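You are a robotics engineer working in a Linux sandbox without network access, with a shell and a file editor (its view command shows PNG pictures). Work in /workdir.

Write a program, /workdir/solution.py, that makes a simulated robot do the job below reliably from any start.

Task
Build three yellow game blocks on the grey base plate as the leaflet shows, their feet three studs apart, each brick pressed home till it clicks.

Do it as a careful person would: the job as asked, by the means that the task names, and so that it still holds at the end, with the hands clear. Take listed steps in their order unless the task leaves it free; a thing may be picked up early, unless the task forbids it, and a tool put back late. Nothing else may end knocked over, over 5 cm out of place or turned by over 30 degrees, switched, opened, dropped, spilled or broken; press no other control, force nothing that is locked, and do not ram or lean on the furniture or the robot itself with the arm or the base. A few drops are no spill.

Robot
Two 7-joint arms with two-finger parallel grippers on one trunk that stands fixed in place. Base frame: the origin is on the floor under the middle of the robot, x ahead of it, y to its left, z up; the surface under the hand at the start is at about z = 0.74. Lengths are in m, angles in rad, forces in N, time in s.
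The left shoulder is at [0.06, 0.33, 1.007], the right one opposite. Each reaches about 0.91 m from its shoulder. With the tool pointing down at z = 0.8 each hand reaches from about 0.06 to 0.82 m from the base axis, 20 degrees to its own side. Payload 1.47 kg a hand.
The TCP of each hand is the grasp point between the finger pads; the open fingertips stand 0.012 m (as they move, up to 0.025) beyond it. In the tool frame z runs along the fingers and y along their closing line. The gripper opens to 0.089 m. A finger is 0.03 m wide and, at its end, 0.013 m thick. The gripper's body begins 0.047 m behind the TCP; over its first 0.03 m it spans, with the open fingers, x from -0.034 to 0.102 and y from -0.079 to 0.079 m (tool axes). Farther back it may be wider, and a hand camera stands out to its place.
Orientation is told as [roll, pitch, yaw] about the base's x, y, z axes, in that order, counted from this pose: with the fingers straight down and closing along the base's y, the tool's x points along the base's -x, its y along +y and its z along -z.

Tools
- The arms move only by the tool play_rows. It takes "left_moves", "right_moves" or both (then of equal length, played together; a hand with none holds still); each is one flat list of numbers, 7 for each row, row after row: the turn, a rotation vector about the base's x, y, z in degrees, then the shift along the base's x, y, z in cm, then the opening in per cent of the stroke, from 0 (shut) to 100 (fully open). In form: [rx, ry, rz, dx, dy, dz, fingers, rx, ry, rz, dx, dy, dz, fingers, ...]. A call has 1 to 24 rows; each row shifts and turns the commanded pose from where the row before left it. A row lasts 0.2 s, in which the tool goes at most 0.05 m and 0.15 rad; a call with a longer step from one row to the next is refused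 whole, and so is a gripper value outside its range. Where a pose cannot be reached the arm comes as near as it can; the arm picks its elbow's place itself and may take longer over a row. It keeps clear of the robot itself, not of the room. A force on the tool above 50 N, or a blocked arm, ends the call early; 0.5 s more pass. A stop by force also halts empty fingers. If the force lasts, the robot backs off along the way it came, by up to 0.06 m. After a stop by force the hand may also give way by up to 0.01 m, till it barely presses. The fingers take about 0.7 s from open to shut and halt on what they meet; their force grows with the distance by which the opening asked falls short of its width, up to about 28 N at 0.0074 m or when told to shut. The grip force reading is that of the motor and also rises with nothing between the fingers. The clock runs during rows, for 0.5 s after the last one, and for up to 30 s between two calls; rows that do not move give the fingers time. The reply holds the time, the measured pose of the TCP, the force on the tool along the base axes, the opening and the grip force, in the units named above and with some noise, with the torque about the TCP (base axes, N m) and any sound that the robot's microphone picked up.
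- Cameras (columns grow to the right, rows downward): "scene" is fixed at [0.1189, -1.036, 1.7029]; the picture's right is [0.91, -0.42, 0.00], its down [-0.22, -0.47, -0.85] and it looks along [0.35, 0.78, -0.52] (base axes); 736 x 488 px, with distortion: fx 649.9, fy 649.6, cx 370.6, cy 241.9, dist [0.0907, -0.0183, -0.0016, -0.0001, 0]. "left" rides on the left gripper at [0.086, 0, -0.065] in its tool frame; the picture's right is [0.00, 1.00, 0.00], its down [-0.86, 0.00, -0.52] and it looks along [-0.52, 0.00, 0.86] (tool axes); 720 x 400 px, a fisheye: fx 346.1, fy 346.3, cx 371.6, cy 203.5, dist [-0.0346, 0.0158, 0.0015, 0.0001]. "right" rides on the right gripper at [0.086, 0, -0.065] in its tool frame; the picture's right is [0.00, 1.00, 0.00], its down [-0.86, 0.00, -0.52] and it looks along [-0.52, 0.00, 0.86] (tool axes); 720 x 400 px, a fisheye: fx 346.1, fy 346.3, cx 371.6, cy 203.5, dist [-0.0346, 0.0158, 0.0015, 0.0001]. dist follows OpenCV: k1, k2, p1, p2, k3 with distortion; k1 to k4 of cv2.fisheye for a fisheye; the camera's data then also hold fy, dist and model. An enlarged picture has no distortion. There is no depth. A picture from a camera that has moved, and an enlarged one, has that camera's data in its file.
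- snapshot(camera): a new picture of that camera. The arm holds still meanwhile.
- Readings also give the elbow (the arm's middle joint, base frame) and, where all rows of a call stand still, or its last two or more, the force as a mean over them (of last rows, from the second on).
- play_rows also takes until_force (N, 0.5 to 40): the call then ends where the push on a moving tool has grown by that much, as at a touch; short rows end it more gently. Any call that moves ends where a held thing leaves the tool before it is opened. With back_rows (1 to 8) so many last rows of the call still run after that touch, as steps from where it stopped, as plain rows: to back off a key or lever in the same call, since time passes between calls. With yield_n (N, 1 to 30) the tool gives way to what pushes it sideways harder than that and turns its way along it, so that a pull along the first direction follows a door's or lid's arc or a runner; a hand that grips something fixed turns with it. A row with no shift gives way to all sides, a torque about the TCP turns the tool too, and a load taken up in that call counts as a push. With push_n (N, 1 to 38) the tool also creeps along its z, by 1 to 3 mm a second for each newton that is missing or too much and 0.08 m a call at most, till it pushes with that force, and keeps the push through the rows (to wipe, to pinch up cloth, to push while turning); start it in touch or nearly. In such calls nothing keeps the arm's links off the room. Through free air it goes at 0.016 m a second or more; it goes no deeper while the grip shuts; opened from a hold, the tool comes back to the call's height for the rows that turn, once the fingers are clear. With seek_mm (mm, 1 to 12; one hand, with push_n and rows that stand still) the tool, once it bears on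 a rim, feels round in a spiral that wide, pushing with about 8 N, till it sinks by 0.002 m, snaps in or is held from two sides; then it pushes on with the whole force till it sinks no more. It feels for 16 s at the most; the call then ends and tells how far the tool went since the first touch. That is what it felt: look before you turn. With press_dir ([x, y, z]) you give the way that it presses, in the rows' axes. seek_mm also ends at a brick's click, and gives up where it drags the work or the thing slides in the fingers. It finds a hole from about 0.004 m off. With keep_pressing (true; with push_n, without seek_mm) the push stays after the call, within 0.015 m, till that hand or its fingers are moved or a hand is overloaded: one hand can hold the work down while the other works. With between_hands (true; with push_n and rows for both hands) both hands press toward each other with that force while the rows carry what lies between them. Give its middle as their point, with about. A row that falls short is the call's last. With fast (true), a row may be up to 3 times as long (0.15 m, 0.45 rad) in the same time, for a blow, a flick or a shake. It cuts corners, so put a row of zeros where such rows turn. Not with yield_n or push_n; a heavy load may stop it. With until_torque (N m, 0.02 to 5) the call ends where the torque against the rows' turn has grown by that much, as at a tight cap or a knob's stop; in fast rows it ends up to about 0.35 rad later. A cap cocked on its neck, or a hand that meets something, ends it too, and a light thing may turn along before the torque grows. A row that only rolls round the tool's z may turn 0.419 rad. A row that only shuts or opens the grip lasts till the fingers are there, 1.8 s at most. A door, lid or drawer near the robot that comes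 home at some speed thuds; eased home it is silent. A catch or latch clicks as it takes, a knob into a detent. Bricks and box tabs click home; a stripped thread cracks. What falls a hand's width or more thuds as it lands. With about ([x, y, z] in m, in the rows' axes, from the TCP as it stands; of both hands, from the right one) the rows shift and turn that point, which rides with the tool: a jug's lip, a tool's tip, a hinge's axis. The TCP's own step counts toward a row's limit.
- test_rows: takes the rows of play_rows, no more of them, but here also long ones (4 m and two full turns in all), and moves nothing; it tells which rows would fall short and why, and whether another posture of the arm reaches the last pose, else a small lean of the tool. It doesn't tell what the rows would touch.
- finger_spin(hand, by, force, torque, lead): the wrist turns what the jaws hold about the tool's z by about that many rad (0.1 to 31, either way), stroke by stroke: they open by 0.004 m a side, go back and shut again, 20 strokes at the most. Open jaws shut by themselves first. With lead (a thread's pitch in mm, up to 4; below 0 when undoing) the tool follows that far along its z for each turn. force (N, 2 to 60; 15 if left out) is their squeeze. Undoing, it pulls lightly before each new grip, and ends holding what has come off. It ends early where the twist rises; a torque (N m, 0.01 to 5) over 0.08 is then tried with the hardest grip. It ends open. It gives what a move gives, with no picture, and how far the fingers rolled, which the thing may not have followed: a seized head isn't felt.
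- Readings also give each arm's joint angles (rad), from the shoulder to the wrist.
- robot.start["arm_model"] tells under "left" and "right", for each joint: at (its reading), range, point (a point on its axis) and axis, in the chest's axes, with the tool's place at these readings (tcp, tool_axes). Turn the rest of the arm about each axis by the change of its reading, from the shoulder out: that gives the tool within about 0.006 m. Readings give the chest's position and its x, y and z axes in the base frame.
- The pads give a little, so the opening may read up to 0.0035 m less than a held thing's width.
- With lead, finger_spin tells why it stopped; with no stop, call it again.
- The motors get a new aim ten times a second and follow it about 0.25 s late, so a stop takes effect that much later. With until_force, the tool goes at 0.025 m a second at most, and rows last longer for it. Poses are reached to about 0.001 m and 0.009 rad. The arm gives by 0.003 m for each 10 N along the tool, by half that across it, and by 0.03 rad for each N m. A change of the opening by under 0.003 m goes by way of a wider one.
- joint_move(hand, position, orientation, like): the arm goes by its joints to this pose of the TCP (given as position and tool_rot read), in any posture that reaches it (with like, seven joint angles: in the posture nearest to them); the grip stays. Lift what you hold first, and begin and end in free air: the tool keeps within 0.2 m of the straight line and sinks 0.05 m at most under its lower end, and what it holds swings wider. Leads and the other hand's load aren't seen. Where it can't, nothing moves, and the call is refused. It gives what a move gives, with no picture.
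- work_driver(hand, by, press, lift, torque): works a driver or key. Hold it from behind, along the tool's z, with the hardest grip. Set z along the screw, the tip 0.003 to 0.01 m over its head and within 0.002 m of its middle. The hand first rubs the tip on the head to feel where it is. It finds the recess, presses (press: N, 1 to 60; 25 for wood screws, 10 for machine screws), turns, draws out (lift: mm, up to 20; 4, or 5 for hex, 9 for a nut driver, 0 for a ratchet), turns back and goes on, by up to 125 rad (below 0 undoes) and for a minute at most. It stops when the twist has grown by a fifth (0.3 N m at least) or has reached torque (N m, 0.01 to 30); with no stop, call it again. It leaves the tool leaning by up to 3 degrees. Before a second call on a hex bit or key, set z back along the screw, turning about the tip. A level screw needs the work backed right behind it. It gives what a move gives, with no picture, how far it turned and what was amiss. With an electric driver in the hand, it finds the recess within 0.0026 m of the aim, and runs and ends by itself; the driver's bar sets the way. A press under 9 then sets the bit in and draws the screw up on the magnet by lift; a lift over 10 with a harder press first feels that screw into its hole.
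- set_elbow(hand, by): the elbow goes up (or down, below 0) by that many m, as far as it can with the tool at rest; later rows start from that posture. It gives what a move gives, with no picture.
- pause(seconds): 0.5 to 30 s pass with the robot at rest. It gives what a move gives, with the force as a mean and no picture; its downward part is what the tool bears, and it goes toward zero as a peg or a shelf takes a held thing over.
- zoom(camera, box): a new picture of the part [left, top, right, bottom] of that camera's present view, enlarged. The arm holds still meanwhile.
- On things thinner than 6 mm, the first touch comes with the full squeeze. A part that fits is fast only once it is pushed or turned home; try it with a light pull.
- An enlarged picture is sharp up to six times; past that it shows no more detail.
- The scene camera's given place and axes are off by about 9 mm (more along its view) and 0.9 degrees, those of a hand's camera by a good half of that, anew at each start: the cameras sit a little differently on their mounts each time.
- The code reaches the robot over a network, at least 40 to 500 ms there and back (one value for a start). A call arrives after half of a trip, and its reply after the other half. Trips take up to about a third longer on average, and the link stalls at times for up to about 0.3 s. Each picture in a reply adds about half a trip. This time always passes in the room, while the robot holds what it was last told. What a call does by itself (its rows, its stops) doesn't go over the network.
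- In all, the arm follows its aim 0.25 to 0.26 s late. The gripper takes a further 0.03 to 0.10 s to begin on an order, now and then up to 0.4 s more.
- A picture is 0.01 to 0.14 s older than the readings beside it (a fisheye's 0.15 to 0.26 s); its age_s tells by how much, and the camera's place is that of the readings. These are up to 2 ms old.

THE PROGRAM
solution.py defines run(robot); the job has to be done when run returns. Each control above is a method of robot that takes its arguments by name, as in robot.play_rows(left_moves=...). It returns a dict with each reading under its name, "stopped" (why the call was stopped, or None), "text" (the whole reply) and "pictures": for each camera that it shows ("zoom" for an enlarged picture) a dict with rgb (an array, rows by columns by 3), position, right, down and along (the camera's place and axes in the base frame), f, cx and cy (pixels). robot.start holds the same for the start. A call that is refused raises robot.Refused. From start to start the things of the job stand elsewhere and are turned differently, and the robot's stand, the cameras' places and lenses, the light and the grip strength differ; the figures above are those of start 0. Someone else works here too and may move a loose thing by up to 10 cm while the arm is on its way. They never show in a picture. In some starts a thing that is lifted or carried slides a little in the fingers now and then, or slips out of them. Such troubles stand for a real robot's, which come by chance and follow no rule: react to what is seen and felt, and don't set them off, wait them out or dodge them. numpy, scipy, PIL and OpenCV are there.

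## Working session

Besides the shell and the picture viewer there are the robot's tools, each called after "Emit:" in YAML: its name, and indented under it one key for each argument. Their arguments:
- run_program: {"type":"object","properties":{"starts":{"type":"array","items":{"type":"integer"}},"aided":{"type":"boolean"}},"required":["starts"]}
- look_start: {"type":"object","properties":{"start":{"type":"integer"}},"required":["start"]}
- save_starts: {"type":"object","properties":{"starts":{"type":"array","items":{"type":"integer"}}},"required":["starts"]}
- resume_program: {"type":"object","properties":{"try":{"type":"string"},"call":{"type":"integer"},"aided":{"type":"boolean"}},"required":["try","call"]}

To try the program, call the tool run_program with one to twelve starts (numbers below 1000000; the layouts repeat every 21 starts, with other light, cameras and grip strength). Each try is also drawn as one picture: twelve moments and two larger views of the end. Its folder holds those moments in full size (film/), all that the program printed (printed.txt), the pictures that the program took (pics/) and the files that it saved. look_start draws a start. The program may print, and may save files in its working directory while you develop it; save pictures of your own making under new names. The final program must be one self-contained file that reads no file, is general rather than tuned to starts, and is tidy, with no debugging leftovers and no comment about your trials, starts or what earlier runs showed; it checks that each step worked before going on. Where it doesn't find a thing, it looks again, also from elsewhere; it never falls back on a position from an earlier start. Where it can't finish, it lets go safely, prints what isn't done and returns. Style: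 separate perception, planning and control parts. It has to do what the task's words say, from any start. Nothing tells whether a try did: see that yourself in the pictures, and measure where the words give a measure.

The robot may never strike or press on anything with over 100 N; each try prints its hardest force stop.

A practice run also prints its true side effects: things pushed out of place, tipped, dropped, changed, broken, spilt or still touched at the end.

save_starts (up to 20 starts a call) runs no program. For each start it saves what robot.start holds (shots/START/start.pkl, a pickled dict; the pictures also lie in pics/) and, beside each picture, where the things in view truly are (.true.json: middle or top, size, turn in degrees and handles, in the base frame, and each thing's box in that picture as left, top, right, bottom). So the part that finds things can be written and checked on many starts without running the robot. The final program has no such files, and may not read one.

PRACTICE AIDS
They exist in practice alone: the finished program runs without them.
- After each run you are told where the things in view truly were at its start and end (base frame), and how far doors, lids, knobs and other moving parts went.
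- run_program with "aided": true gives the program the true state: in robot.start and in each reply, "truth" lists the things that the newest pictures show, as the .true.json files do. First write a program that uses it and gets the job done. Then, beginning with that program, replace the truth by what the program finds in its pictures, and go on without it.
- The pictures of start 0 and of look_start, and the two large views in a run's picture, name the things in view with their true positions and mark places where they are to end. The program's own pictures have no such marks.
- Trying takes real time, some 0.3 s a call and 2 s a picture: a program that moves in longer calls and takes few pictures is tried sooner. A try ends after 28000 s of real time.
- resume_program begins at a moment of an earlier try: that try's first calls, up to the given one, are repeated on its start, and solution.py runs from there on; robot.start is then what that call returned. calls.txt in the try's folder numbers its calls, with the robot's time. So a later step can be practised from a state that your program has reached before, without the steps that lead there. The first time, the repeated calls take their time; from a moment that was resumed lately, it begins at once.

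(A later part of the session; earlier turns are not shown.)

```bash
cd /workdir && sed -n 1331,1800p solution.py
```

```text
    Building needs the brick's ends and an upright tool; the largest offset leaves the pads clear of a
    brick beside the held one.  For moving a brick out of an awkward place any grasp will do.
    """

    BUILDING = [Style(offset=offset) for offset in (0.0, 0.33, -0.33, 0.66, -0.66)]
    MOVING = [Style(axis, offset, np.radians(lean), np.radians(skew), rise)
              for axis in (0, 1) for skew in (0, 12, -12, 25, -25)
              for offset, lean in ((0, 0), (0.66, 0), (-0.66, 0), (-0.6, -8), (0, 15), (0, -15), (0, 30), (0, -30),
                                   (0.5, 30), (-0.5, -30), (0, -38), (-0.3, -38), (0, 45), (0.3, 45), (0, 60),
                                   (0.25, 60), (0.45, 60))
              for rise in ((0.0,) if lean else (0.0, 0.004))]
    MOVING += [Style(0, -0.9, np.radians(-22)), Style(0, 0.6, np.radians(60))]      # for rolling a brick over
    LEANS = np.radians(np.arange(-38, 61, 7))
    RISK_OVER_SIDE = {0: 0, 35: 0.3, 55: 1.2, 100: 1.2, 120: 2.5}       # by the tilt at which a brick is let go
    RISK_OVER_END = {0: 0, 35: 0.3, 55: 1.2, 80: 2.3, 90: 1.5, 100: 2.5}
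    RELEASE_OPENING = 0.040
    LOOK_HEIGHT = 0.045

    def __init__(self, planner):
        self.planner, self.scene = planner, planner.scene
        self.failed = []            # tool poses that led to nothing
        self.tried = []             # styles used on the bricks that lie amiss

    def distrust(self, tool):
        return sum(np.abs(tool - T).max() < 0.03 for T in self.failed)

    # ---- taking a brick

    def grasps(self, brick, styles):
        """The grasps of those styles, whether or not there is room for them."""
        bottom = BRICK_SHAPE.box(brick.pose, studs=True).corners()[:, 2].min()
        for style, flip in itertools.product(styles, (0, np.pi)):
            line, span = brick.pose[:3, style.axis], BRICK[style.axis]
            width = max(BRICK[1], BRICK[1 - style.axis] * np.hypot(*brick.pose[:2, 1 - style.axis]))
            if abs(line[2]) > 0.35:
                continue
            yaw = np.arctan2(-line[0], line[1]) + flip + style.skew
            R = tool_pose((0, 0, 0), yaw, style.lean)[:3, :3]
            # The pads' lowest corner goes where the part of them that meets the brick is balanced.
            side, slope = (-1 if style.lean > 0 else 1), max(abs(np.tan(style.lean)), 1e-6)
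            reach = min(PAD_HALF_WIDTH, 0.0024 * (1 / slope - slope))
            corner = brick.middle - turn(UP * yaw)[:, 0] * (side * reach - style.offset * width)
            corner[2] = bottom + style.rise + (0.0018 if style.lean else TIP_HEIGHT)
            tool = pose(corner - R @ (side * PAD_HALF_WIDTH, 0, fingertip_reach(span)), R)
            opening = span * np.cos(style.skew) + width * abs(np.sin(style.skew)) + BRICK[2] * abs(line[2])
            cost = style.cost + self.distrust(tool) + 0.15 * self.tried.count(style)
            if brick.pose[2, 2] < 0.9:
                cost += self.landing(Grasp(brick, tool, opening, span).held)[1]
            yield Grasp(brick, tool, opening + 0.010, span, style, cost)
            yield Grasp(brick, tool, opening + 0.006, span, style, cost + 0.15)

    def look_pose(self, grasp):
        return self.planner.raised(grasp.tool @ pose((0, 0, -self.LOOK_HEIGHT)), grasp.opening)

    def is_possible(self, grasp):
        planner, look = self.planner, self.look_pose(grasp)
        obstacles = planner.obstacles(but=grasp.brick)
        halfway = pose((look - grasp.tool)[:3, 3] / 3) @ grasp.tool
        return (all(planner.is_clear(grasp.tool, width, obstacles) for width in (grasp.opening, grasp.span))
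                and planner.is_clear(halfway, grasp.opening, obstacles) and planner.is_clear(look, grasp.opening, [])
                and planner.reaches(grasp.tool) and planner.reaches(look))

    def cheapest(self, grasps, tool, wanted=lambda grasp: True):
        """The best of the grasps that are possible, for a hand that is now at tool; or None."""
        joints = self.planner.kinematics.posture(tool)
        roll = 0.0 if joints is None else joints[6]

        def cost(grasp):
            swing = wrap(roll + yaw_of(grasp.tool) - yaw_of(tool)) - roll
            return grasp.cost + apart(grasp.tool, tool) + 0.03 * abs(swing)

        return next((grasp for grasp in sorted(grasps, key=cost) if self.is_possible(grasp) and wanted(grasp)), None)

    def to_build(self, slot, bricks, tool):
        """A grasp of one of the bricks with which it can go straight to slot, or None."""
        def fits(grasp):
            return any(True for _ in self.seats(slot, grasp.held, self.planner.obstacles(but=grasp.brick)))

        upright = filter(self.scene.is_upright, bricks)
        return self.cheapest((grasp for brick in upright for grasp in self.grasps(brick, self.BUILDING)), tool, fits)

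    def to_move(self, bricks, tool):
        """A grasp of one of the bricks that serves to put it elsewhere, or None."""
        return self.cheapest((grasp for brick in bricks for grasp in self.grasps(brick, self.MOVING)), tool)

    # ---- putting it on the plate

    def seats(self, slot, held, obstacles):
        """The slot turned either way round, as far as the hand can put the held brick there."""
        for seat in (slot, slot @ HALF_TURN):
            tool = lifted(self.scene.plate @ seat @ inverse(held), 0.0015)
            if (all(self.planner.is_clear(tool, width, obstacles) for width in (BRICK[0], self.RELEASE_OPENING))
                    and self.planner.reaches(tool) and self.planner.reaches(self.planner.raised(tool, BRICK[0], 0.02))):
                yield seat

    def is_open(self, slot, obstacles):
        """Whether a brick could be put in slot."""
        brick = Brick(self.scene.plate @ slot)
        return any(True for grasp in self.grasps(brick, self.BUILDING) for _ in self.seats(slot, grasp.held, obstacles))

    def prying(self, tool, held, angle):
        """The tool tipped about the held brick so that the far end of a plate that hangs on it goes down."""
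        plate, pivot = self.scene.plate, pose((tool @ held)[:3, 3])
        side = 1 if (inverse(plate) @ pivot)[0, 3] < 0 else -1
        return pivot @ pose(rotation=turn(plate[:3, 1] * side * angle)) @ inverse(pivot) @ tool

    # ---- putting it on the table

    def landing(self, held):
        """How to let go of the held brick over the origin so that it best falls on its feet.

        Gives the tool's pose and the risk.  A brick that is upside down first gets onto its side or end.
        """
        level = np.clip(np.arctan2(held[0, 2], -held[2, 2]), self.LEANS[0], self.LEANS[-1])
        leans = np.append(self.LEANS, level)
        ups = np.stack([np.sin(leans), 0 * leans, -np.cos(leans)])
        tips = np.array([(side * PAD_HALF_WIDTH, 0, fingertip_reach(BRICK[1])) for side in (-1, 1)])
        lowest = (BRICK_SHAPE.box(held).corners() @ ups).min(axis=0)
        heights = np.maximum(0.0012 - (tips @ ups).min(axis=0), -lowest)
        tilts = np.degrees(np.arccos(np.clip(held[:3, 2] @ ups, -1, 1)))
        by_tilt = self.RISK_OVER_SIDE if abs(held[1, 0]) > 0.7 else self.RISK_OVER_END
        risks = np.interp(tilts, list(by_tilt), list(by_tilt.values())) + 60 * (heights + lowest)
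        k = risks.argmin()
        tool = tool_pose(UP * heights[k], 0.0, leans[k])
        tool[:2, 3] -= apply(tool @ held, UP * BRICK[2] / 2)[:2]
        return tool, risks[k]

    def free_spot(self, held, span, tool):
        """A grasp in reverse that leaves the held brick where it can be taken for building, or None."""
        scene, planner = self.scene, self.planner
        spots = scene.room.raster(0.01).at(scene.table_z).reshape(-1, 3)
        space = np.min([scene.room.depth(spots) - 0.01, *(box.distance(spots) for box in planner.obstacles())], axis=0)
        cost = (np.linalg.norm(spots - tool[:3, 3], axis=1) - 20 * np.minimum(space, 0.05)
                + 5 * np.maximum(0, 0.13 - scene.room.wall.depth(spots)) + 5 * np.maximum(0, spots[:, 0] - 0.66))
        landing, risk = self.landing(held)
        for k in np.argsort(cost)[:300]:
            for swing in np.radians([0, 45, -45, 90, -90, 135, -135, 180]) if space[k] > 0.022 else ():
                there = flat_pose(*spots[k, :2], scene.table_z, yaw_of(tool) + swing) @ landing
                length = (there @ held)[:3, 0]
                brick = Brick(flat_pose(*spots[k, :2], scene.table_z, np.arctan2(length[1], length[0])), risk < 0.1)
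                down = Grasp(brick, there, span + 0.012, span)
                if self.distrust(there) == 0 and self.is_possible(down):
                    if sum(map(self.is_possible, self.grasps(brick, self.BUILDING[3:]))) > 5:
                        return down
        return None

    # ---- shoving a brick that cannot be gripped

    def shoves(self, brick, obstacles):
        """Shifts that take the brick off the plate, each with a cost for what it meets on the way."""
        scene = self.scene
        core = BRICK_SHAPE.box(lifted(brick.pose, 0.001), -0.002).skin(0.006)
        for heading in yaw_of(scene.plate) + np.radians(np.arange(0, 360, 15)):
            way = turn(UP * heading)[:, 0]
            enough = (s for s in np.arange(0.025, 0.2, 0.005) if scene.plate_gap(core + s * way).min() > 0.012)
            length = next(enough, 0.2)
            trail = core + np.arange(0, length, 0.004)[:, None, None] * way
            jammed = np.min([box.distance(trail) for box in obstacles], axis=0) < 0
            nearer = min(0.05, scene.room.depth(brick.middle) + 0.01) - scene.room.depth(brick.middle + length * way)
            yield (length + 0.005) * way, length + 0.05 * jammed.mean(axis=1).sum() + 5 * max(0.0, nearer)

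    @staticmethod
    def pushing_poses(brick, way):
        """Poses of the shut fingertips behind the brick, each with a cost."""
        corners = BRICK_SHAPE.box(brick.pose, studs=True).corners()
        bottom, top = corners[:, 2].min(), corners[:, 2].max()
        rear = brick.middle + way * ((corners - brick.middle) @ way).min()
        for quarter, aside, height in itertools.product(range(4), (0, 0.005, -0.005, 0.01, -0.01),
                                                        np.arange(bottom + 0.0025, top - 0.001, 0.002)):
            place = rear - (0.012 if quarter % 2 else PAD_HALF_WIDTH + 0.003) * way + aside * np.cross(UP, way)
            yaw = np.arctan2(way[1], way[0]) + quarter * np.pi / 2
            yield (tool_pose((*place[:2], height + fingertip_reach(0.0)), yaw),
                   0.01 * (quarter % 2 == 0) + 2 * abs(aside) + 4 * (height - bottom))

    @staticmethod
    def dragging_poses(brick, way):
        """Poses of the shut fingertips on top of the brick, with the hand ahead of them, each with a cost."""
        pads = np.concatenate([box.corners() for box in finger_boxes(0.0)[:2]])
        for yaw, tilt in itertools.product(np.radians(range(0, 360, 20)), np.radians([0, 15, 30, 40, 48])):
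            R = turn(np.cross(UP, way) * tilt) @ tool_pose((0, 0, 0), yaw)[:3, :3]
            lowest = np.average(pads @ R.T, axis=0, weights=np.exp(-pads @ R[2] / 0.001))
            for ahead in (0.0, 0.005):
                yield pose(brick.middle + 0.003 * UP + ahead * way - lowest, R), 0.1 + 0.05 * tilt + 10 * ahead

    def stroke(self, brick):
        """The best stroke of the shut fingertips that shoves the brick, or None."""
        planner, obstacles = self.planner, self.planner.obstacles(but=brick)
        strokes = [Stroke(first, shift, drags, cost + extra + self.distrust(first))
                   for shift, cost in self.shoves(brick, obstacles)
                   for drags, poses in ((False, self.pushing_poses), (True, self.dragging_poses))
                   for first, extra in poses(brick, unit(shift))]
        for stroke in sorted(strokes, key=lambda stroke: stroke.cost):
            parts = np.linspace(0, 1, 2 + int(np.linalg.norm(stroke.shift) / 0.008))
            poses = [pose(part * stroke.shift) @ stroke.first for part in parts]
            if all(planner.is_clear(T, 0.0, obstacles) for T in poses):
                if all(map(planner.reaches, (poses[0], poses[-1], planner.raised(poses[0], 0.0)))):
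                    return stroke
        return None


# ============================================================================================
# Control
# ============================================================================================

class Setback(Exception):
    """A step did not work out; the job looks again and carries on."""


class Arm:
    """The left arm, its gripper and its camera."""

    ROW_SHIFT, ROW_TURN, ROWS_PER_CALL = 0.045, 0.14, 24
    STILL = np.zeros(6)

    def __init__(self, robot):
        self.robot = robot
        self.mount = NOMINAL_MOUNT
        self.lens = Lens(robot.start["pictures"]["left"])
        self.opening = STROKE
        self.bias = np.zeros(3)
        self.clicks = 0
        self._read(robot.start)

    def _call(self, control, **arguments):
        try:
            self._read(control(**arguments))
        except self.robot.Refused as refusal:
            raise Setback(f"a move was refused: {refusal}") from None

    def _read(self, reply):
        rotation = Rotation.from_euler("xyz", reply["left_tool_rot"]).as_matrix() @ TOOL_DOWN
        self.reading = pose(reply["left_position"], rotation)
        self.joints = np.array(reply["left_joint angles"])
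        self.width = reply["left_width"]
        self.force = np.array(reply.get("left_mean force", reply["left_contact_force"]))
        self.stopped = reply["stopped"]
        self.at_rest = False
        self.clicks += any(line.startswith("heard") and "click" in line for line in reply["text"].split("\n"))

    @property
    def tool(self):
        """The tool's pose as the camera's data would give it; the readings are a little off that."""
        return pose(self.bias) @ self.reading

    # ---- pictures

    def look(self):
        """A picture with the camera's whole field."""
        self.wait()
        return self._view(self.robot.snapshot(camera="left")["pictures"]["left"])

    def zoom(self, point, radius):
        """An enlarged picture of what lies within radius of point, as far as the camera's field allows."""
        self.wait()
        q = apply(inverse(self.tool @ self.mount), point)
        focal, centre, size = self.lens.focal[0], self.lens.centre, self.lens.size
        half = min(focal * np.arctan2(radius, np.linalg.norm(q)), size[1] / 2 - 1)
        middle = np.clip(self.lens.project(q),
                         (centre[0] - 0.8 * focal + half, half), (centre[0] + 0.8 * focal - half, size[1] - half))
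        box = [int(v) for v in (*(middle - half), *(middle + half))]
        return self._view(self.robot.zoom(camera="left", box=box)["pictures"]["zoom"])

    def _view(self, picture):
        view = View(picture, self.mount, self.width)
        self.bias = self.bias + 0.3 * (view.tool - self.tool)[:3, 3]
        return view

    # ---- moves

    def play(self, steps, openings=None, **options):
        """Play steps (shift and rotation vector); openings may give each its own opening."""
        openings = [self.opening] * len(steps) if openings is None else openings
        rows = [[*np.degrees(step[3:]), *(100 * step[:3]), min(100, 100 * opening / STROKE)]
                for step, opening in zip(steps, openings)]
        self.opening = openings[-1]
        for first in range(0, len(rows), self.ROWS_PER_CALL):
            moves = [float(v) for row in rows[first:first + self.ROWS_PER_CALL] for v in row]
            self._call(self.robot.play_rows, left_moves=moves, **options)
            if self.stopped:
                break

    def follow(self, poses, opening=None):
        """Go through the poses at speed, easing in and out; the opening changes once under way."""
        steps = np.array([step_between(A, B) for A, B in zip(poses, poses[1:])])
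        effort = np.maximum(np.linalg.norm(steps[:, :3], axis=1) / self.ROW_SHIFT,
                            np.linalg.norm(steps[:, 3:], axis=1) / self.ROW_TURN) + 1e-9
        passed = np.concatenate([[0], np.cumsum(effort)])
        count = int(np.ceil(passed[-1]))
        marks = np.array([0, *(np.arange(count) + 0.5) / count, 1]) * passed[-1]
        stops = []
        for mark in marks:
            k = min(np.searchsorted(passed, mark, side="right") - 1, len(steps) - 1)
            part = steps[k] * (mark - passed[k]) / effort[k]
            stops.append(pose(poses[k][:3, 3] + part[:3], turn(part[3:]) @ poses[k][:3, :3]))
        rows = [*(step_between(A, B) for A, B in zip(stops, stops[1:])), self.STILL]
        openings = [self.opening if opening is None or k < 3 else opening for k in range(len(rows) + 1)]
        self.play([*rows, self.STILL], openings)
        if self.stopped:
            raise Setback(self.stopped)

    def drive(self, legs, opening=None):
        """Go along the legs of a planned way."""
        for posture, poses in legs:
            if posture is not None:
                self.settle_at(poses[0], posture)
            self.follow(poses, opening)

    def feel_to(self, goal, force):
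        """Go slowly to goal; True if a touch of that force ended the move."""
        step = step_between(self.tool, goal)
        count = 1 + int(max(np.linalg.norm(step[:3]) / self.ROW_SHIFT, np.linalg.norm(step[3:]) / self.ROW_TURN))
        self.play([step / count] * count, until_force=force)
        return bool(self.stopped)

    def settle_at(self, goal, posture=None):
        """Go to goal by the joints, which is the arm's finest way, and end near the posture."""
        posture = self.joints if posture is None else posture
        angles = Rotation.from_matrix(goal[:3, :3] @ TOOL_DOWN.T).as_euler("xyz")
        self._call(self.robot.joint_move, hand="left", position=(goal[:3, 3] - self.bias).tolist(),
                   orientation=angles.tolist(), like=posture.tolist())
        if self.stopped:
            raise Setback(self.stopped)

    def nudge(self, steps):
        """A short move in touch with the work; rows that may yield are followed more exactly."""
        self.play([*steps, *[self.STILL] * 3], yield_n=30)
        if self.stopped:
            raise Setback(self.stopped)

    def wipe(self, shift, force):
        """Move along the table, pressing straight down with force."""
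        count = 1 + int(np.linalg.norm(shift) / 0.005)
        self.play([self.STILL] * 3 + [pose_step(shift / count)] * count, push_n=force, press_dir=[0, 0, -1])

    def set_opening(self, opening):
        self.play([self.STILL], [opening])

    def wait(self):
        """Let the arm come to rest, if it has moved."""
        if not self.at_rest:
            self._call(self.robot.pause, seconds=0.5)
            self.at_rest = True


def park_right_arm(robot):
    """Take the right hand out of the left one's way."""
    shift = np.array([0.40, -0.38, 1.05]) - robot.start["right_position"]
    count = 1 + int(np.linalg.norm(shift) / 0.04)
    robot.play_rows(right_moves=[0, 0, 0, *(float(v) for v in 100 * shift / count), 100] * count)


class Crew:
    """What all steps of the work share: the arm, the scene, the planners, and getting about."""

    def __init__(self, arm, scene, planner, picker):
        self.arm, self.scene, self.planner, self.picker = arm, scene, planner, picker
        self.kinematics = planner.kinematics

    def travel(self, goal, opening=None, below=None):
        """Go to goal above everything on the table; below is where the hand is to sink to afterwards."""
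        arm, hold = self.arm, self.scene.hold
        width = max(arm.width, opening or 0.0)
        legs = self.planner.route(arm.tool, arm.joints, goal, width, below)
        if legs is None:
            arm.drive(self.planner.way_out(arm.tool, width))
            legs = self.planner.route(arm.tool, arm.joints, goal, width, below)
        if legs is None:
            self.picker.failed.append(goal if below is None else below)
            raise Setback("no way leads to the next pose")
        arm.drive(legs, opening)
        if hold is not None and abs(arm.width - hold.span) > 0.004:
            raise Setback("the brick has slipped out")


class Scout(Crew):
    """Takes the camera to where it is needed, and keeps the scene up to date."""

    CALIBRATION_VIEWS = np.radians([(-100, -15), (-140, 20), (-180, -15), (-220, 25), (-260, -15), (-280, 15)])
    ROUND_VIEWS = np.radians([(-90, 0), (-180, -15), (-270, 0)])

    calibrated = False
    surveys = 0

    def unfold(self, view):
        """Find the wall, beginning with view, and bring the arm into its posture for the work."""
        arm, kinematics = self.arm, self.kinematics
        corner = BorderFinder([view], NOMINAL_TABLE_Z).corner()
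        for shift in ((0.06, -0.06, 0.0), (-0.1, -0.04, 0.04), (0.04, 0.1, -0.04)):
            if corner is None:
                arm.follow([arm.tool, pose(shift) @ arm.tool])
                corner = BorderFinder([arm.look()], NOMINAL_TABLE_Z).corner()
        if corner is None:
            raise Setback("the table's corner is not in sight")
        wall, front = corner
        self.scene.room = Room(wall, front, front.opposite(0.38), wall.opposite(0.44), front.opposite(0.0))
        arm.settle_at(kinematics.chain(kinematics.UNFOLDING)[0], kinematics.UNFOLDING)
        first = self.planner.survey_poses()[0]
        arm.settle_at(first, kinematics.posture(first))

    def take_stock(self):
        """Look over the whole work area, and find the plate and the loose bricks."""
        arm, scene = self.arm, self.scene
        poses = self.planner.survey_poses((0.0, -0.05, 0.04)[self.surveys % 3])
        self.surveys += 1
        views = []
        for tool in sorted(poses, key=lambda T: T[1, 3], reverse=arm.tool[1, 3] > poses[1][1, 3]):
            self.travel(tool, STROKE if scene.hold is None else None)
            views.append(arm.look())
        if not self.calibrated:
            self.note_room(views)
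        guess = PlateFinder.search(scene, views)
        if guess is None:
            raise Setback("the plate is not in sight")
        if self.calibrated:
            self.locate_plate(guess)
        else:
            self.calibrate(guess)
            for view in views:
                view.mount = arm.mount
            self.note_room(views)
            self.calibrated = True
        scene.loose = []
        for view in views:
            scene.note_bricks(view)
        if scene.unaccounted() > 0 and self.surveys > 1:
            self.search_strip()
        if scene.unaccounted() > 0:
            scene.loose.append(Brick(scene.plate, sure=False))
        scene.stale = False

    def search_strip(self):
        """Look for bricks on the strip between the table's front edge and the board."""
        scene, room = self.scene, self.scene.room
        near, right = room.front.point[0], room.board.point[1]
        tool = self.planner.viewpoint(np.array([near + 0.04, right - 0.05, scene.table_z]), -np.pi / 2, 0.35, 0.2)
        if tool is not None:
            self.travel(tool, STROKE if scene.hold is None else None)
            view = self.arm.look()
            finder = BorderFinder([view], scene.table_z, (near + 0.13, right + 0.19))
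            room.board_end = finder.board_end(near, right) or room.board_end
            scene.note_bricks(view)

    def note_room(self, views):
        room = BorderFinder(views, self.scene.table_z).room()
        if room is None:
            raise Setback("the borders of the work area are not in sight")
        self.scene.room = room

    def calibrate(self, plate):
        """Find how the camera sits on the hand, from pictures of the plate all round."""
        arm, scene = self.arm, self.scene
        sightings, mount, misfit = [], NOMINAL_MOUNT, 0.0
        for yaw, lean in self.CALIBRATION_VIEWS:
            tool = self.planner.viewpoint(plate[:3, 3], yaw, lean, 0.19)
            if tool is None:
                continue
            self.travel(tool)
            view = arm.zoom(plate[:3, 3], 0.09)
            view.mount = mount
            seen = PlateFinder(scene, view).find(plate, calibrated=False)
            if seen is not None:
                sightings.append((view, seen))
                mount, plate, misfit = calibrate(sightings, NOMINAL_TABLE_Z)
        if len(sightings) < 4 or misfit > 0.001:
            raise Setback("the pictures of the plate do not agree")
        arm.mount, scene.plate, scene.table_z, scene.slack = mount, plate, plate[2, 3], 0.002

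    def locate_plate(self, guess):
        """Find the plate from close; what is built on it tells its ends apart."""
```

```bash
cd /workdir && sed -n 1801,2313p solution.py
```

```text
        arm, scene = self.arm, self.scene
        guess = guess @ flat_pose(0, 0, 0, np.pi * round(wrap(yaw_of(scene.plate) - yaw_of(guess)) / np.pi))
        for swing, twist in ((0.0, 0.0), (1.2, 0.08), (-2.4, -0.08)):
            tool = self.planner.viewpoint(guess[:3, 3], yaw_of(arm.tool) + swing, 0.25, 0.21)
            if tool is None:
                continue
            self.travel(tool)
            view = arm.zoom(guess[:3, 3], 0.1)
            finder = PlateFinder(scene, view, scene.held_boxes(view, 0.004))
            guesses = [scene.plate] if apart(scene.plate, guess) < 0.015 else []
            guesses += [guess @ flat_pose(0, 0, 0, twist + flip) for flip in (0, np.pi)]
            found = [T for T in map(finder.find, guesses) if T is not None]
            if found:
                scene.plate = max(found, key=lambda T: finder.outline(T).quality(T) + 0.01 * (T is found[0]))
                return
        raise Setback("the plate is not found from close")

    def note_plate(self, view, boxes=(), wide=False):
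        """Follow the plate, which is loose on the table."""
        finder = PlateFinder(self.scene, view, boxes)
        plate = finder.find(self.scene.plate) if wide else finder.follow(self.scene.plate)
        if plate is None:
            raise Setback("the plate is not where it was")
        self.scene.plate = plate

    def plate_hangs(self, start):
        """Whether the plate has come along with the held brick since the tool was at start."""
        scene = self.scene
        view = self.arm.zoom((start @ scene.hold.pose)[:3, 3], 0.07)
        finder = PlateFinder(scene, view, scene.held_boxes(view, 0.003))
        lying = finder.find(scene.plate)
        hanging = finder.near(view.tool @ inverse(start) @ scene.plate, ANYHOW)[1]
        if lying is None or finder.track(lying)[1] < hanging:
            return True
        scene.plate = lying
        return False

    def note_bricks(self, view):
        """Follow the loose bricks; more of them than there can be means that something was moved."""
        before = self.scene.unaccounted()
        self.scene.note_bricks(view)
        if self.scene.unaccounted() < min(0, before):
            raise Setback("a brick has turned up in a new place")

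    def look_round(self, point, radius):
        """Enlarged views of point from three sides; if they show the plate, they are levelled by it."""
        arm, scene, views = self.arm, self.scene, []
        backward = arm.joints[6] < 0
        for yaw, lean in self.ROUND_VIEWS[::-1] if backward else self.ROUND_VIEWS:
            tool = self.planner.viewpoint(point, yaw, lean, 0.1 + radius)
            if tool is not None:
                self.travel(tool, STROKE)
                views.append(arm.zoom(point, radius))
        if len(views) < 2:
            raise Setback("a place cannot be seen from two sides")
        if scene.plate_gap(point) < 0.03:
            self.note_plate(views[-1], wide=True)
            outlines = [PlateFinder(scene, view).outline(scene.plate) for view in views]
            plate = fit_pose([outline for outline in outlines if len(outline)], scene.plate, LEVEL)
            for view in views:
                view.tool = lifted(view.tool, scene.table_z - plate[2, 3])
            scene.plate = lifted(plate, scene.table_z - plate[2, 3])
        return views

    def examine(self, doubt):
        """Replace what is unsure around doubt by the bricks that are there; gives those that lie amiss."""
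        scene, point = self.scene, doubt.middle
        radius = 0.1 if apart(doubt.pose, scene.plate) < 0.003 else 0.06
        views = self.look_round(point, radius + 0.01) if scene.unaccounted() > 0 else []
        scene.loose = [brick for brick in scene.loose if brick.sure or apart(brick.pose, doubt.pose) > radius / 2]
        amiss = []
        for brick in StrayFinder(scene, views, point, radius).bricks(scene.unaccounted()):
            if brick.sure and scene.is_upright(brick):
                brick.pose = flat_pose(*brick.pose[:2, 3], scene.table_z, yaw_of(brick.pose))
            else:
                amiss.append(brick)
            scene.loose.append(brick)
        return amiss

    def seating_error(self, seat, height=None):
        """How far a brick is off its seat (x, y, z, yaw), or None if it is not seen there.

        The brick is the held one, or else one at that height over the seat.
        """
        scene = self.scene
        view = self.arm.zoom((scene.plate @ seat)[:3, 3], 0.04)
        self.note_plate(view, [BRICK_SHAPE.box(lifted(scene.plate @ seat, 0.001), 0.002, studs=True)])
        guess = view.tool @ scene.hold.pose if height is None else lifted(scene.plate @ seat, height)
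        brick, quality = fit_brick(view, flat_pose(*guess[:3, 3], yaw_of(guess)), scene.built_boxes(), 0.0012)
        return flat_error(scene.plate @ seat, brick) if quality > GOOD_FIT else None

    def tower_errors(self):
        """How far the top brick of each block is from its place, as seen from all round."""
        scene = self.scene
        views = self.look_round(scene.plate[:3, 3] + UP * 0.02, 0.1)
        errors = []
        for slot in scene.built[-3:]:
            outlines = [Outline(view, scene.plate @ slot, ONE_BRICK, scene.built_boxes(-0.0002)) for view in views]
            outlines = [outline for outline in outlines if len(outline)]
            top = fit_pose(outlines, scene.plate @ slot, ANYHOW)
            seen = np.mean([brick_quality(outline, top) for outline in outlines]) > GOOD_FIT
            errors.append(apart(top, scene.plate @ slot) if seen else np.inf)
        return errors


class Porter(Crew):
    """Picks loose bricks up, puts them down, and shoves those that cannot be gripped."""

    PRYING_ANGLES = np.radians([14, 20, 25, 29])

    def __init__(self, scout, *crew):
        super().__init__(*crew)
        self.scout = scout

    def take(self, grasp, choose, true):
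        """Look at the brick from close, let choose plan the grasp anew, and take the brick if it still can."""
        arm, scene, picker = self.arm, self.scene, self.picker
        for _ in range(3):
            self.travel(picker.look_pose(grasp), grasp.opening, below=grasp.tool)
            scene.loose.remove(grasp.brick)
            self.scout.note_bricks(arm.zoom(grasp.brick.middle, 0.06))
            brick = scene.brick_near(grasp.brick.middle, 0.02)
            if brick is None:
                picker.failed.append(grasp.tool)
                raise Setback("the brick is not where it was")
            if not brick.sure:
                break
            better = choose([brick])
            if better is None:
                break
            grasp, step = better, step_between(arm.tool, picker.look_pose(better))
            if np.linalg.norm(step[:3]) < 0.015 and np.linalg.norm(step[3:]) < 0.3:
                self.grip(grasp, true)
                return
        picker.failed.append(grasp.tool)

    def grip(self, grasp, true):
        """Go down to the brick and shut the fingers on it; if true, measure how it is held."""
        arm, scene = self.arm, self.scene
        look = self.picker.look_pose(grasp)
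        if apart(look, arm.tool) > 0.004 or abs(grasp.opening - arm.opening) > 0.001:
            arm.follow([arm.tool, look], grasp.opening)
        self.picker.failed.append(grasp.tool)
        touches = arm.feel_to(lifted(grasp.tool, 0.003), 4)
        if not touches:
            arm.settle_at(grasp.tool)
        if touches or arm.force[2] > 6:
            self.picker.failed.append(grasp.tool @ HALF_TURN)
            raise Setback("the fingers met something on the way down")
        arm.set_opening(0.0)
        arm.wait()
        if not -0.004 < arm.width - grasp.span < (0.002 if true else 0.006):
            raise Setback("the fingers did not close on the brick as planned")
        held = self.measured_hold(grasp.brick) if true else grasp.held
        caught = not scene.is_upright(grasp.brick) and scene.plate_gap(grasp.brick.middle) < 0.02
        scene.hold = Hold(held, arm.width, true, caught)
        scene.loose.remove(grasp.brick)
        self.picker.failed.pop()

    def measured_hold(self, brick):
        """The pose in the tool frame of a gripped brick that still stands on the table."""
        view = self.arm.zoom(brick.middle, 0.03)
        off_middle = view.tool[:3, 1] * ((brick.middle - view.tool[:3, 3]) @ view.tool[:3, 1])
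        place, quality = fit_brick(view, pose(-off_middle * (1, 1, 0)) @ brick.pose, [], 0.002, np.radians([-3, 0, 3]))
        if quality < GOOD_FIT:
            raise Setback("the brick is not between the fingers as planned")
        return inverse(view.tool) @ place

    def lift_off(self):
        """Lift the held brick off the studs; if the light plate comes along, pry the two apart."""
        arm, scene, start = self.arm, self.scene, self.arm.tool
        clear = lifted(start, 0.008)
        arm.settle_at(clear)
        angles = list(self.PRYING_ANGLES)
        while self.scout.plate_hangs(start):
            scene.stale = True
            if not angles:
                self.let_go()
                raise Setback("a brick does not come off the plate")
            print("The plate hangs on the brick; it is pried off.")
            arm.feel_to(self.picker.prying(clear, scene.hold.pose, angles.pop(0)), 15)
            arm.follow([arm.tool, clear])
        scene.hold.caught = False

    def put_down(self):
        """Put the held brick on a free spot of the table, studs up as far as the wrist allows."""
        arm, scene, hold = self.arm, self.scene, self.scene.hold
        down = self.picker.free_spot(hold.pose, hold.span, arm.tool)
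        if down is None:
            self.let_go()
            raise Setback("the table has no free spot")
        self.travel(self.planner.raised(down.tool, hold.span, 0.035), below=down.tool)
        if (arm.tool @ arm.mount)[2, 2] < -0.7:         # the camera looks down enough
            self.scout.note_bricks(arm.zoom(down.brick.middle, 0.08))
        if self.picker.is_possible(down):
            arm.feel_to(lifted(down.tool, -0.0005), 2)
            arm.set_opening(down.opening)
            scene.hold = None
            scene.loose.append(down.brick)

    def let_go(self):
        """Lower the held brick till it touches whatever is below, and release it."""
        arm, scene = self.arm, self.scene
        arm.feel_to(lifted(arm.tool, scene.table_z - arm.tool[2, 3]), 2)
        arm.set_opening(arm.width + 0.008)
        scene.hold = None

    def move(self, brick):
        """Take a brick that lies amiss, as it was just seen from all round, or else shove it."""
        grasp = self.picker.to_move([brick], self.arm.tool) if brick.sure else None
        if grasp is None or self.picker.distrust(grasp.tool) > 1:
            self.shove(brick)
        else:
            self.picker.tried.append(grasp.style)
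            self.travel(self.picker.look_pose(grasp), grasp.opening, below=grasp.tool)
            self.grip(grasp, False)

    def shove(self, brick):
        arm, stroke = self.arm, self.picker.stroke(brick)
        if stroke is None:
            raise Setback("a brick can be neither gripped nor shoved")
        self.travel(self.planner.raised(stroke.first, 0.0), 0.0, below=stroke.first)
        self.picker.failed.append(stroke.first)
        self.scene.stale = True
        touches = arm.feel_to(stroke.first, 3)
        if touches and stroke.drags:
            arm.wipe(stroke.shift, 3)
        elif not touches:
            arm.feel_to(pose(stroke.shift) @ stroke.first, 3)


class Fitter(Crew):
    """Starts the held brick on the studs of the next slot, and presses it home."""

    MOST_TRIES = 20
    HOVER = 0.007               # height over its seat from which a brick is lowered
    PERCH = 0.0014              # height of a brick that is started on the studs but not home
    STARTING_FORCE = 11.0       # well below what makes a brick slide in the fingers
    PRESSING_FORCES = (29.0, 33.0, 37.0, 41.0, 45.0)

    def __init__(self, scout, *crew):
        super().__init__(*crew)
        self.scout = scout
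        self.presses = 0            # on the brick that was started last

    def best_seat(self):
        """The way round to put the held brick in the next slot that turns the wrist least, or None."""
        scene = self.scene

        def roll(seat):
            tool = scene.plate @ seat @ inverse(scene.hold.pose)
            return abs(self.kinematics.posture(lifted(tool, 0.0015))[6] - self.arm.joints[6])

        return min(self.picker.seats(scene.todo[0], scene.hold.pose, self.planner.obstacles()), key=roll, default=None)

    def away_from_neighbour(self, seat):
        """The direction from a brick that lies right beside seat, or zero."""
        for other in self.scene.built:
            between = (seat - other)[:3, 3]
            if abs(between[2]) < 0.001 and np.linalg.norm(between) < 2.5 * PITCH:
                return self.scene.plate[:3, :3] @ unit(between)
        return np.zeros(3)

    def set_on(self, seat):
        """Carry the held brick over seat, and go on to start it on the studs if all is as it was."""
        arm, scene, hold = self.arm, self.scene, self.scene.hold
        goal = scene.plate @ seat @ inverse(hold.pose)
        self.travel(self.planner.raised(goal, hold.span, 0.02), below=goal)
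        view = arm.zoom((scene.plate @ seat)[:3, 3], 0.1)
        self.scout.note_plate(view, scene.held_boxes(view, 0.002), wide=True)
        self.scout.note_bricks(view)
        slide, seat = slide_of(view, hold.pose), self.best_seat()
        if slide > 0.0007:
            print("The brick has slid in the fingers.")
            hold.true = False
        elif seat is not None and apart(scene.plate @ seat @ inverse(hold.pose), goal) < 0.008:
            self.start_on_studs(seat)

    def start_on_studs(self, seat):
        """Bring the brick onto the studs, press it as far as the grip bears, and let go."""
        arm, scene, hold = self.arm, self.scene, self.scene.hold
        above = pose(0.002 * self.away_from_neighbour(seat) + self.HOVER * UP) @ scene.plate @ seat
        hold.true, hold.caught = False, True
        if arm.feel_to(above @ inverse(hold.pose), 4):
            raise Setback("the brick met something on the way down")
        arm.wait()
        unloaded = arm.force[2]
        if not self.align(seat):
            print("The brick does not sit true; it is gripped anew.")
            return
        give = self.kinematics.give(arm.joints, (scene.plate @ seat)[:3, 3])
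        arm.nudge([pose_step(-0.0012 * UP), *[-give * (self.STARTING_FORCE - 2) / 3] * 3])
        arm.nudge([give * max(0.0, arm.force[2] - unloaded - 1) / 2] * 2)
        arm.set_opening(self.picker.RELEASE_OPENING)
        scene.hold, scene.perched, self.presses = None, seat, 0

    def align(self, seat):
        """Set the brick lightly on the studs till it happens to sit true.

        The arm scatters by more than the studs allow, and the loose plate follows any sliding, so each
        try begins afresh from above, in a slightly different posture.
        """
        arm, scene, hold = self.arm, self.scene, self.scene.hold
        first_posture, fix = arm.joints, np.array([0, 0, STUD_HEIGHT - 0.0003, 0])
        for attempt in range(self.MOST_TRIES):
            place = scene.plate @ seat
            goal = place @ flat_pose(*fix) @ inverse(hold.pose)
            posture = first_posture + 0.04 * np.sin(2.4 * attempt) * np.eye(7)[2]
            arm.settle_at(lifted(arm.tool if attempt else goal, 0.003), posture)
            arm.settle_at(goal, posture)
            arm.wait()
            limit = 0.00022 + 0.00001 * attempt
            error = flat_error(place, arm.tool @ hold.pose)
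            if stud_miss(error) < limit + 0.0001 or attempt % 4 == 0:
                error = self.scout.seating_error(seat)
                if error is None or stud_miss(error - flat_error(scene.plate @ seat, arm.tool @ hold.pose)) > 0.001:
                    return False
                if stud_miss(error) < limit and error[2] < STUD_HEIGHT + 0.0001:
                    return True
            error[2] = max(0.0, error[2] - STUD_HEIGHT + 0.0001)
            fix = fix - error * max(0.3, 1 / (attempt + 1.5))
        return False

    def pressing_pose(self, seat):
        """The pose in which the shut fingertips touch the studs of the perched brick, clear of its neighbour."""
        place = self.scene.plate @ seat
        tips = place[:3, 3] + UP * (self.PERCH + BRICK[2] + STUD_HEIGHT) + 0.0065 * self.away_from_neighbour(seat)
        poses = [tool_pose(tips + UP * fingertip_reach(0.0), yaw_of(place) + side * np.pi / 2) for side in (-1, 1)]
        poses = [T for T in poses if self.planner.reaches(T) and self.planner.is_clear(T, 0.0, [])]
        if not poses:
            raise Setback("the brick cannot be reached for pressing")
        return min(poses, key=lambda T: abs(wrap(yaw_of(T) - yaw_of(self.arm.tool))))

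    def press_home(self):
        """Press the perched brick home if it sits true; unless it is heard and seen to go home, it is in doubt."""
        scene, seat, opening = self.scene, self.scene.perched, self.picker.RELEASE_OPENING
        scene.perched, self.presses = None, self.presses + 1
        touching = self.pressing_pose(seat)
        self.travel(self.planner.raised(touching, opening, 0.012), opening, below=touching)
        error = self.scout.seating_error(seat, self.PERCH)
        if error is not None and stud_miss(error) < 0.0006 and self.press(self.pressing_pose(seat)):
            error = self.scout.seating_error(seat, 0.0)
            if error is not None and stud_miss(error) < 0.0005:
                scene.note_built()
                print(f"Brick {len(scene.built)} clicked home.")
                return
        print(f"Brick {len(scene.built) + 1} may not be home.")
        scene.loose.append(Brick(lifted(scene.plate @ seat, self.PERCH), sure=False))

    def press(self, touching):
        """Press harder and harder, allowing for the arm's give; True if there was a click."""
        arm, clicks = self.arm, self.arm.clicks
        arm.set_opening(0.0)
        arm.settle_at(lifted(touching, 0.001))
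        give = self.kinematics.give(arm.joints, apply(touching, UP * fingertip_reach(0.0)))
        arm.nudge([pose_step(-0.002 * UP)])
        for force in self.PRESSING_FORCES:
            load = force - arm.force[2]
            count = 1 + int(abs(load) / 4)
            arm.play([-give * load / count] * count + [arm.STILL] * 3)
            if arm.clicks > clicks or arm.stopped:
                break
        arm.play([give * max(0.0, arm.force[2]) / 3] * 3 + [pose_step(0.012 * UP)])
        return arm.clicks > clicks


# ============================================================================================
# The job
# ============================================================================================

class Job:
    """Fetches, seats and presses one brick after another; after a setback it looks at the table anew."""

    MOST_SETBACKS = 30
    MOST_STEPS = 300
    TROUBLES = (Setback, ValueError)        # the latter from a fit to a picture that shows too little

    def __init__(self, robot):
        self.robot, self.arm, self.scene = robot, Arm(robot), Scene()
        self.planner = Planner(Kinematics(robot.start), self.scene)
        self.picker = GraspPlanner(self.planner)
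        crew = (self.arm, self.scene, self.planner, self.picker)
        self.scout = Scout(*crew)
        self.porter, self.fitter = Porter(self.scout, *crew), Fitter(self.scout, *crew)

    def run(self):
        park_right_arm(self.robot)
        self.build()
        self.finish()

    def build(self):
        setbacks = 0
        for _ in range(self.MOST_STEPS):
            if not self.scene.todo or setbacks > self.MOST_SETBACKS:
                return
            try:
                self.step()
            except self.TROUBLES as trouble:
                print(f"Setback at brick {len(self.scene.built) + 1}: {trouble}.")
                setbacks, self.scene.stale = setbacks + 1, True

    def step(self):
        """Do the one thing that the scene calls for next."""
        arm, scene = self.arm, self.scene
        doubts = [brick for brick in scene.loose if not (brick.sure and scene.is_upright(brick))]
        if scene.stale:
            self.check_hand()
        if scene.room is None:
            self.scout.unfold(View(self.robot.start["pictures"]["left"], arm.mount, STROKE))
        elif scene.hold is not None and scene.hold.caught:
            self.porter.lift_off()
        elif scene.stale:
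            self.scout.take_stock()
        elif scene.perched is not None:
            self.fitter.press_home()
        elif scene.hold is not None:
            seat = self.fitter.best_seat() if scene.hold.true else None
            self.porter.put_down() if seat is None else self.fitter.set_on(seat)
        elif doubts:
            self.resolve(doubts[0])
        else:
            self.fetch(scene.todo[0])

    def check_hand(self):
        """Find out whether the brick is still held; anything else between the fingers is released."""
        arm, scene = self.arm, self.scene
        if arm.opening == 0:
            arm.set_opening(0.0)
            arm.wait()
        if scene.hold is not None and abs(arm.width - scene.hold.span) > 0.004:
            scene.hold = None
        if scene.hold is None and arm.opening == 0 and arm.width > 0.004:
            arm.set_opening(min(STROKE, arm.width + 0.008))

    def fetch(self, slot):
        """Take a brick for slot, or else one that has to be moved first."""
        scene, picker, planner = self.scene, self.picker, self.planner

        def for_building(bricks):
            return picker.to_build(slot, bricks, self.arm.tool)

        def for_moving(bricks):
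            return picker.to_move(bricks, self.arm.tool)

        picker.tried.clear()
        if not scene.loose:
            raise Setback("no loose brick is in sight")
        grasp = for_building(scene.loose)
        if grasp is not None:
            self.porter.take(grasp, for_building, True)
            return
        if not picker.is_open(slot, planner.obstacles(loose=False)):
            raise Setback("the hand has no room at the plate")
        awkward = sorted(scene.loose, key=lambda brick: apart(brick.pose, scene.plate @ slot))
        if not picker.is_open(slot, planner.obstacles()):
            awkward = awkward[:1]
        grasp = for_moving(awkward)
        if grasp is None:
            self.porter.shove(awkward[0])
        else:
            self.porter.take(grasp, for_moving, False)

    def resolve(self, doubt):
        """Look at a doubtful brick from all round, and deal with it as it lies."""
        scene = self.scene
        doubt.sure = False
        amiss = self.scout.examine(doubt)
        if not amiss:
            return
        brick = max(amiss, key=lambda brick: (brick.sure, brick.middle[2]))
        error = flat_error(scene.plate @ scene.todo[0], brick.pose)
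        error[3] = wrap(error[3], np.pi)
        miss = stud_miss(error) if brick.sure and brick.pose[2, 2] > 0.997 else np.inf
        if miss < 0.001 and abs(error[2]) < 0.0005:
            scene.loose.remove(brick)
            scene.note_built()
            print(f"Brick {len(scene.built)} is seen to be home.")
        elif miss < 0.0004 and error[2] < 1.5 * STUD_HEIGHT and self.fitter.presses < 2:
            scene.loose.remove(brick)
            scene.perched = scene.todo[0]
        else:
            self.porter.move(brick)

    def finish(self):
        """Let go of what is held, check the blocks, and take the hand away, each as far as it can be done."""
        for closing_step in (self.empty_hand, self.check_blocks, self.withdraw):
            try:
                closing_step()
            except self.TROUBLES as trouble:
                print(f"Not done: {trouble}.")

    def empty_hand(self):
        self.check_hand()
        if self.scene.hold is not None:
            self.porter.let_go()

    def check_blocks(self):
        if self.scene.todo:
            raise Setback(f"{len(self.scene.todo)} of the bricks are not built in")
        errors = self.scout.tower_errors()
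        figures = ", ".join(f"{1000 * error:.1f}" for error in errors)
        print(f"The blocks' tops are {figures} mm from their places.")
        if max(errors) > 0.0008:
            raise Setback("a block does not stand as the leaflet shows")
        print("All three blocks are built.")

    def withdraw(self):
        if self.scene.room is not None:
            self.scout.travel(self.planner.survey_poses()[1], STROKE)


def run(robot):
    Job(robot).run()
```

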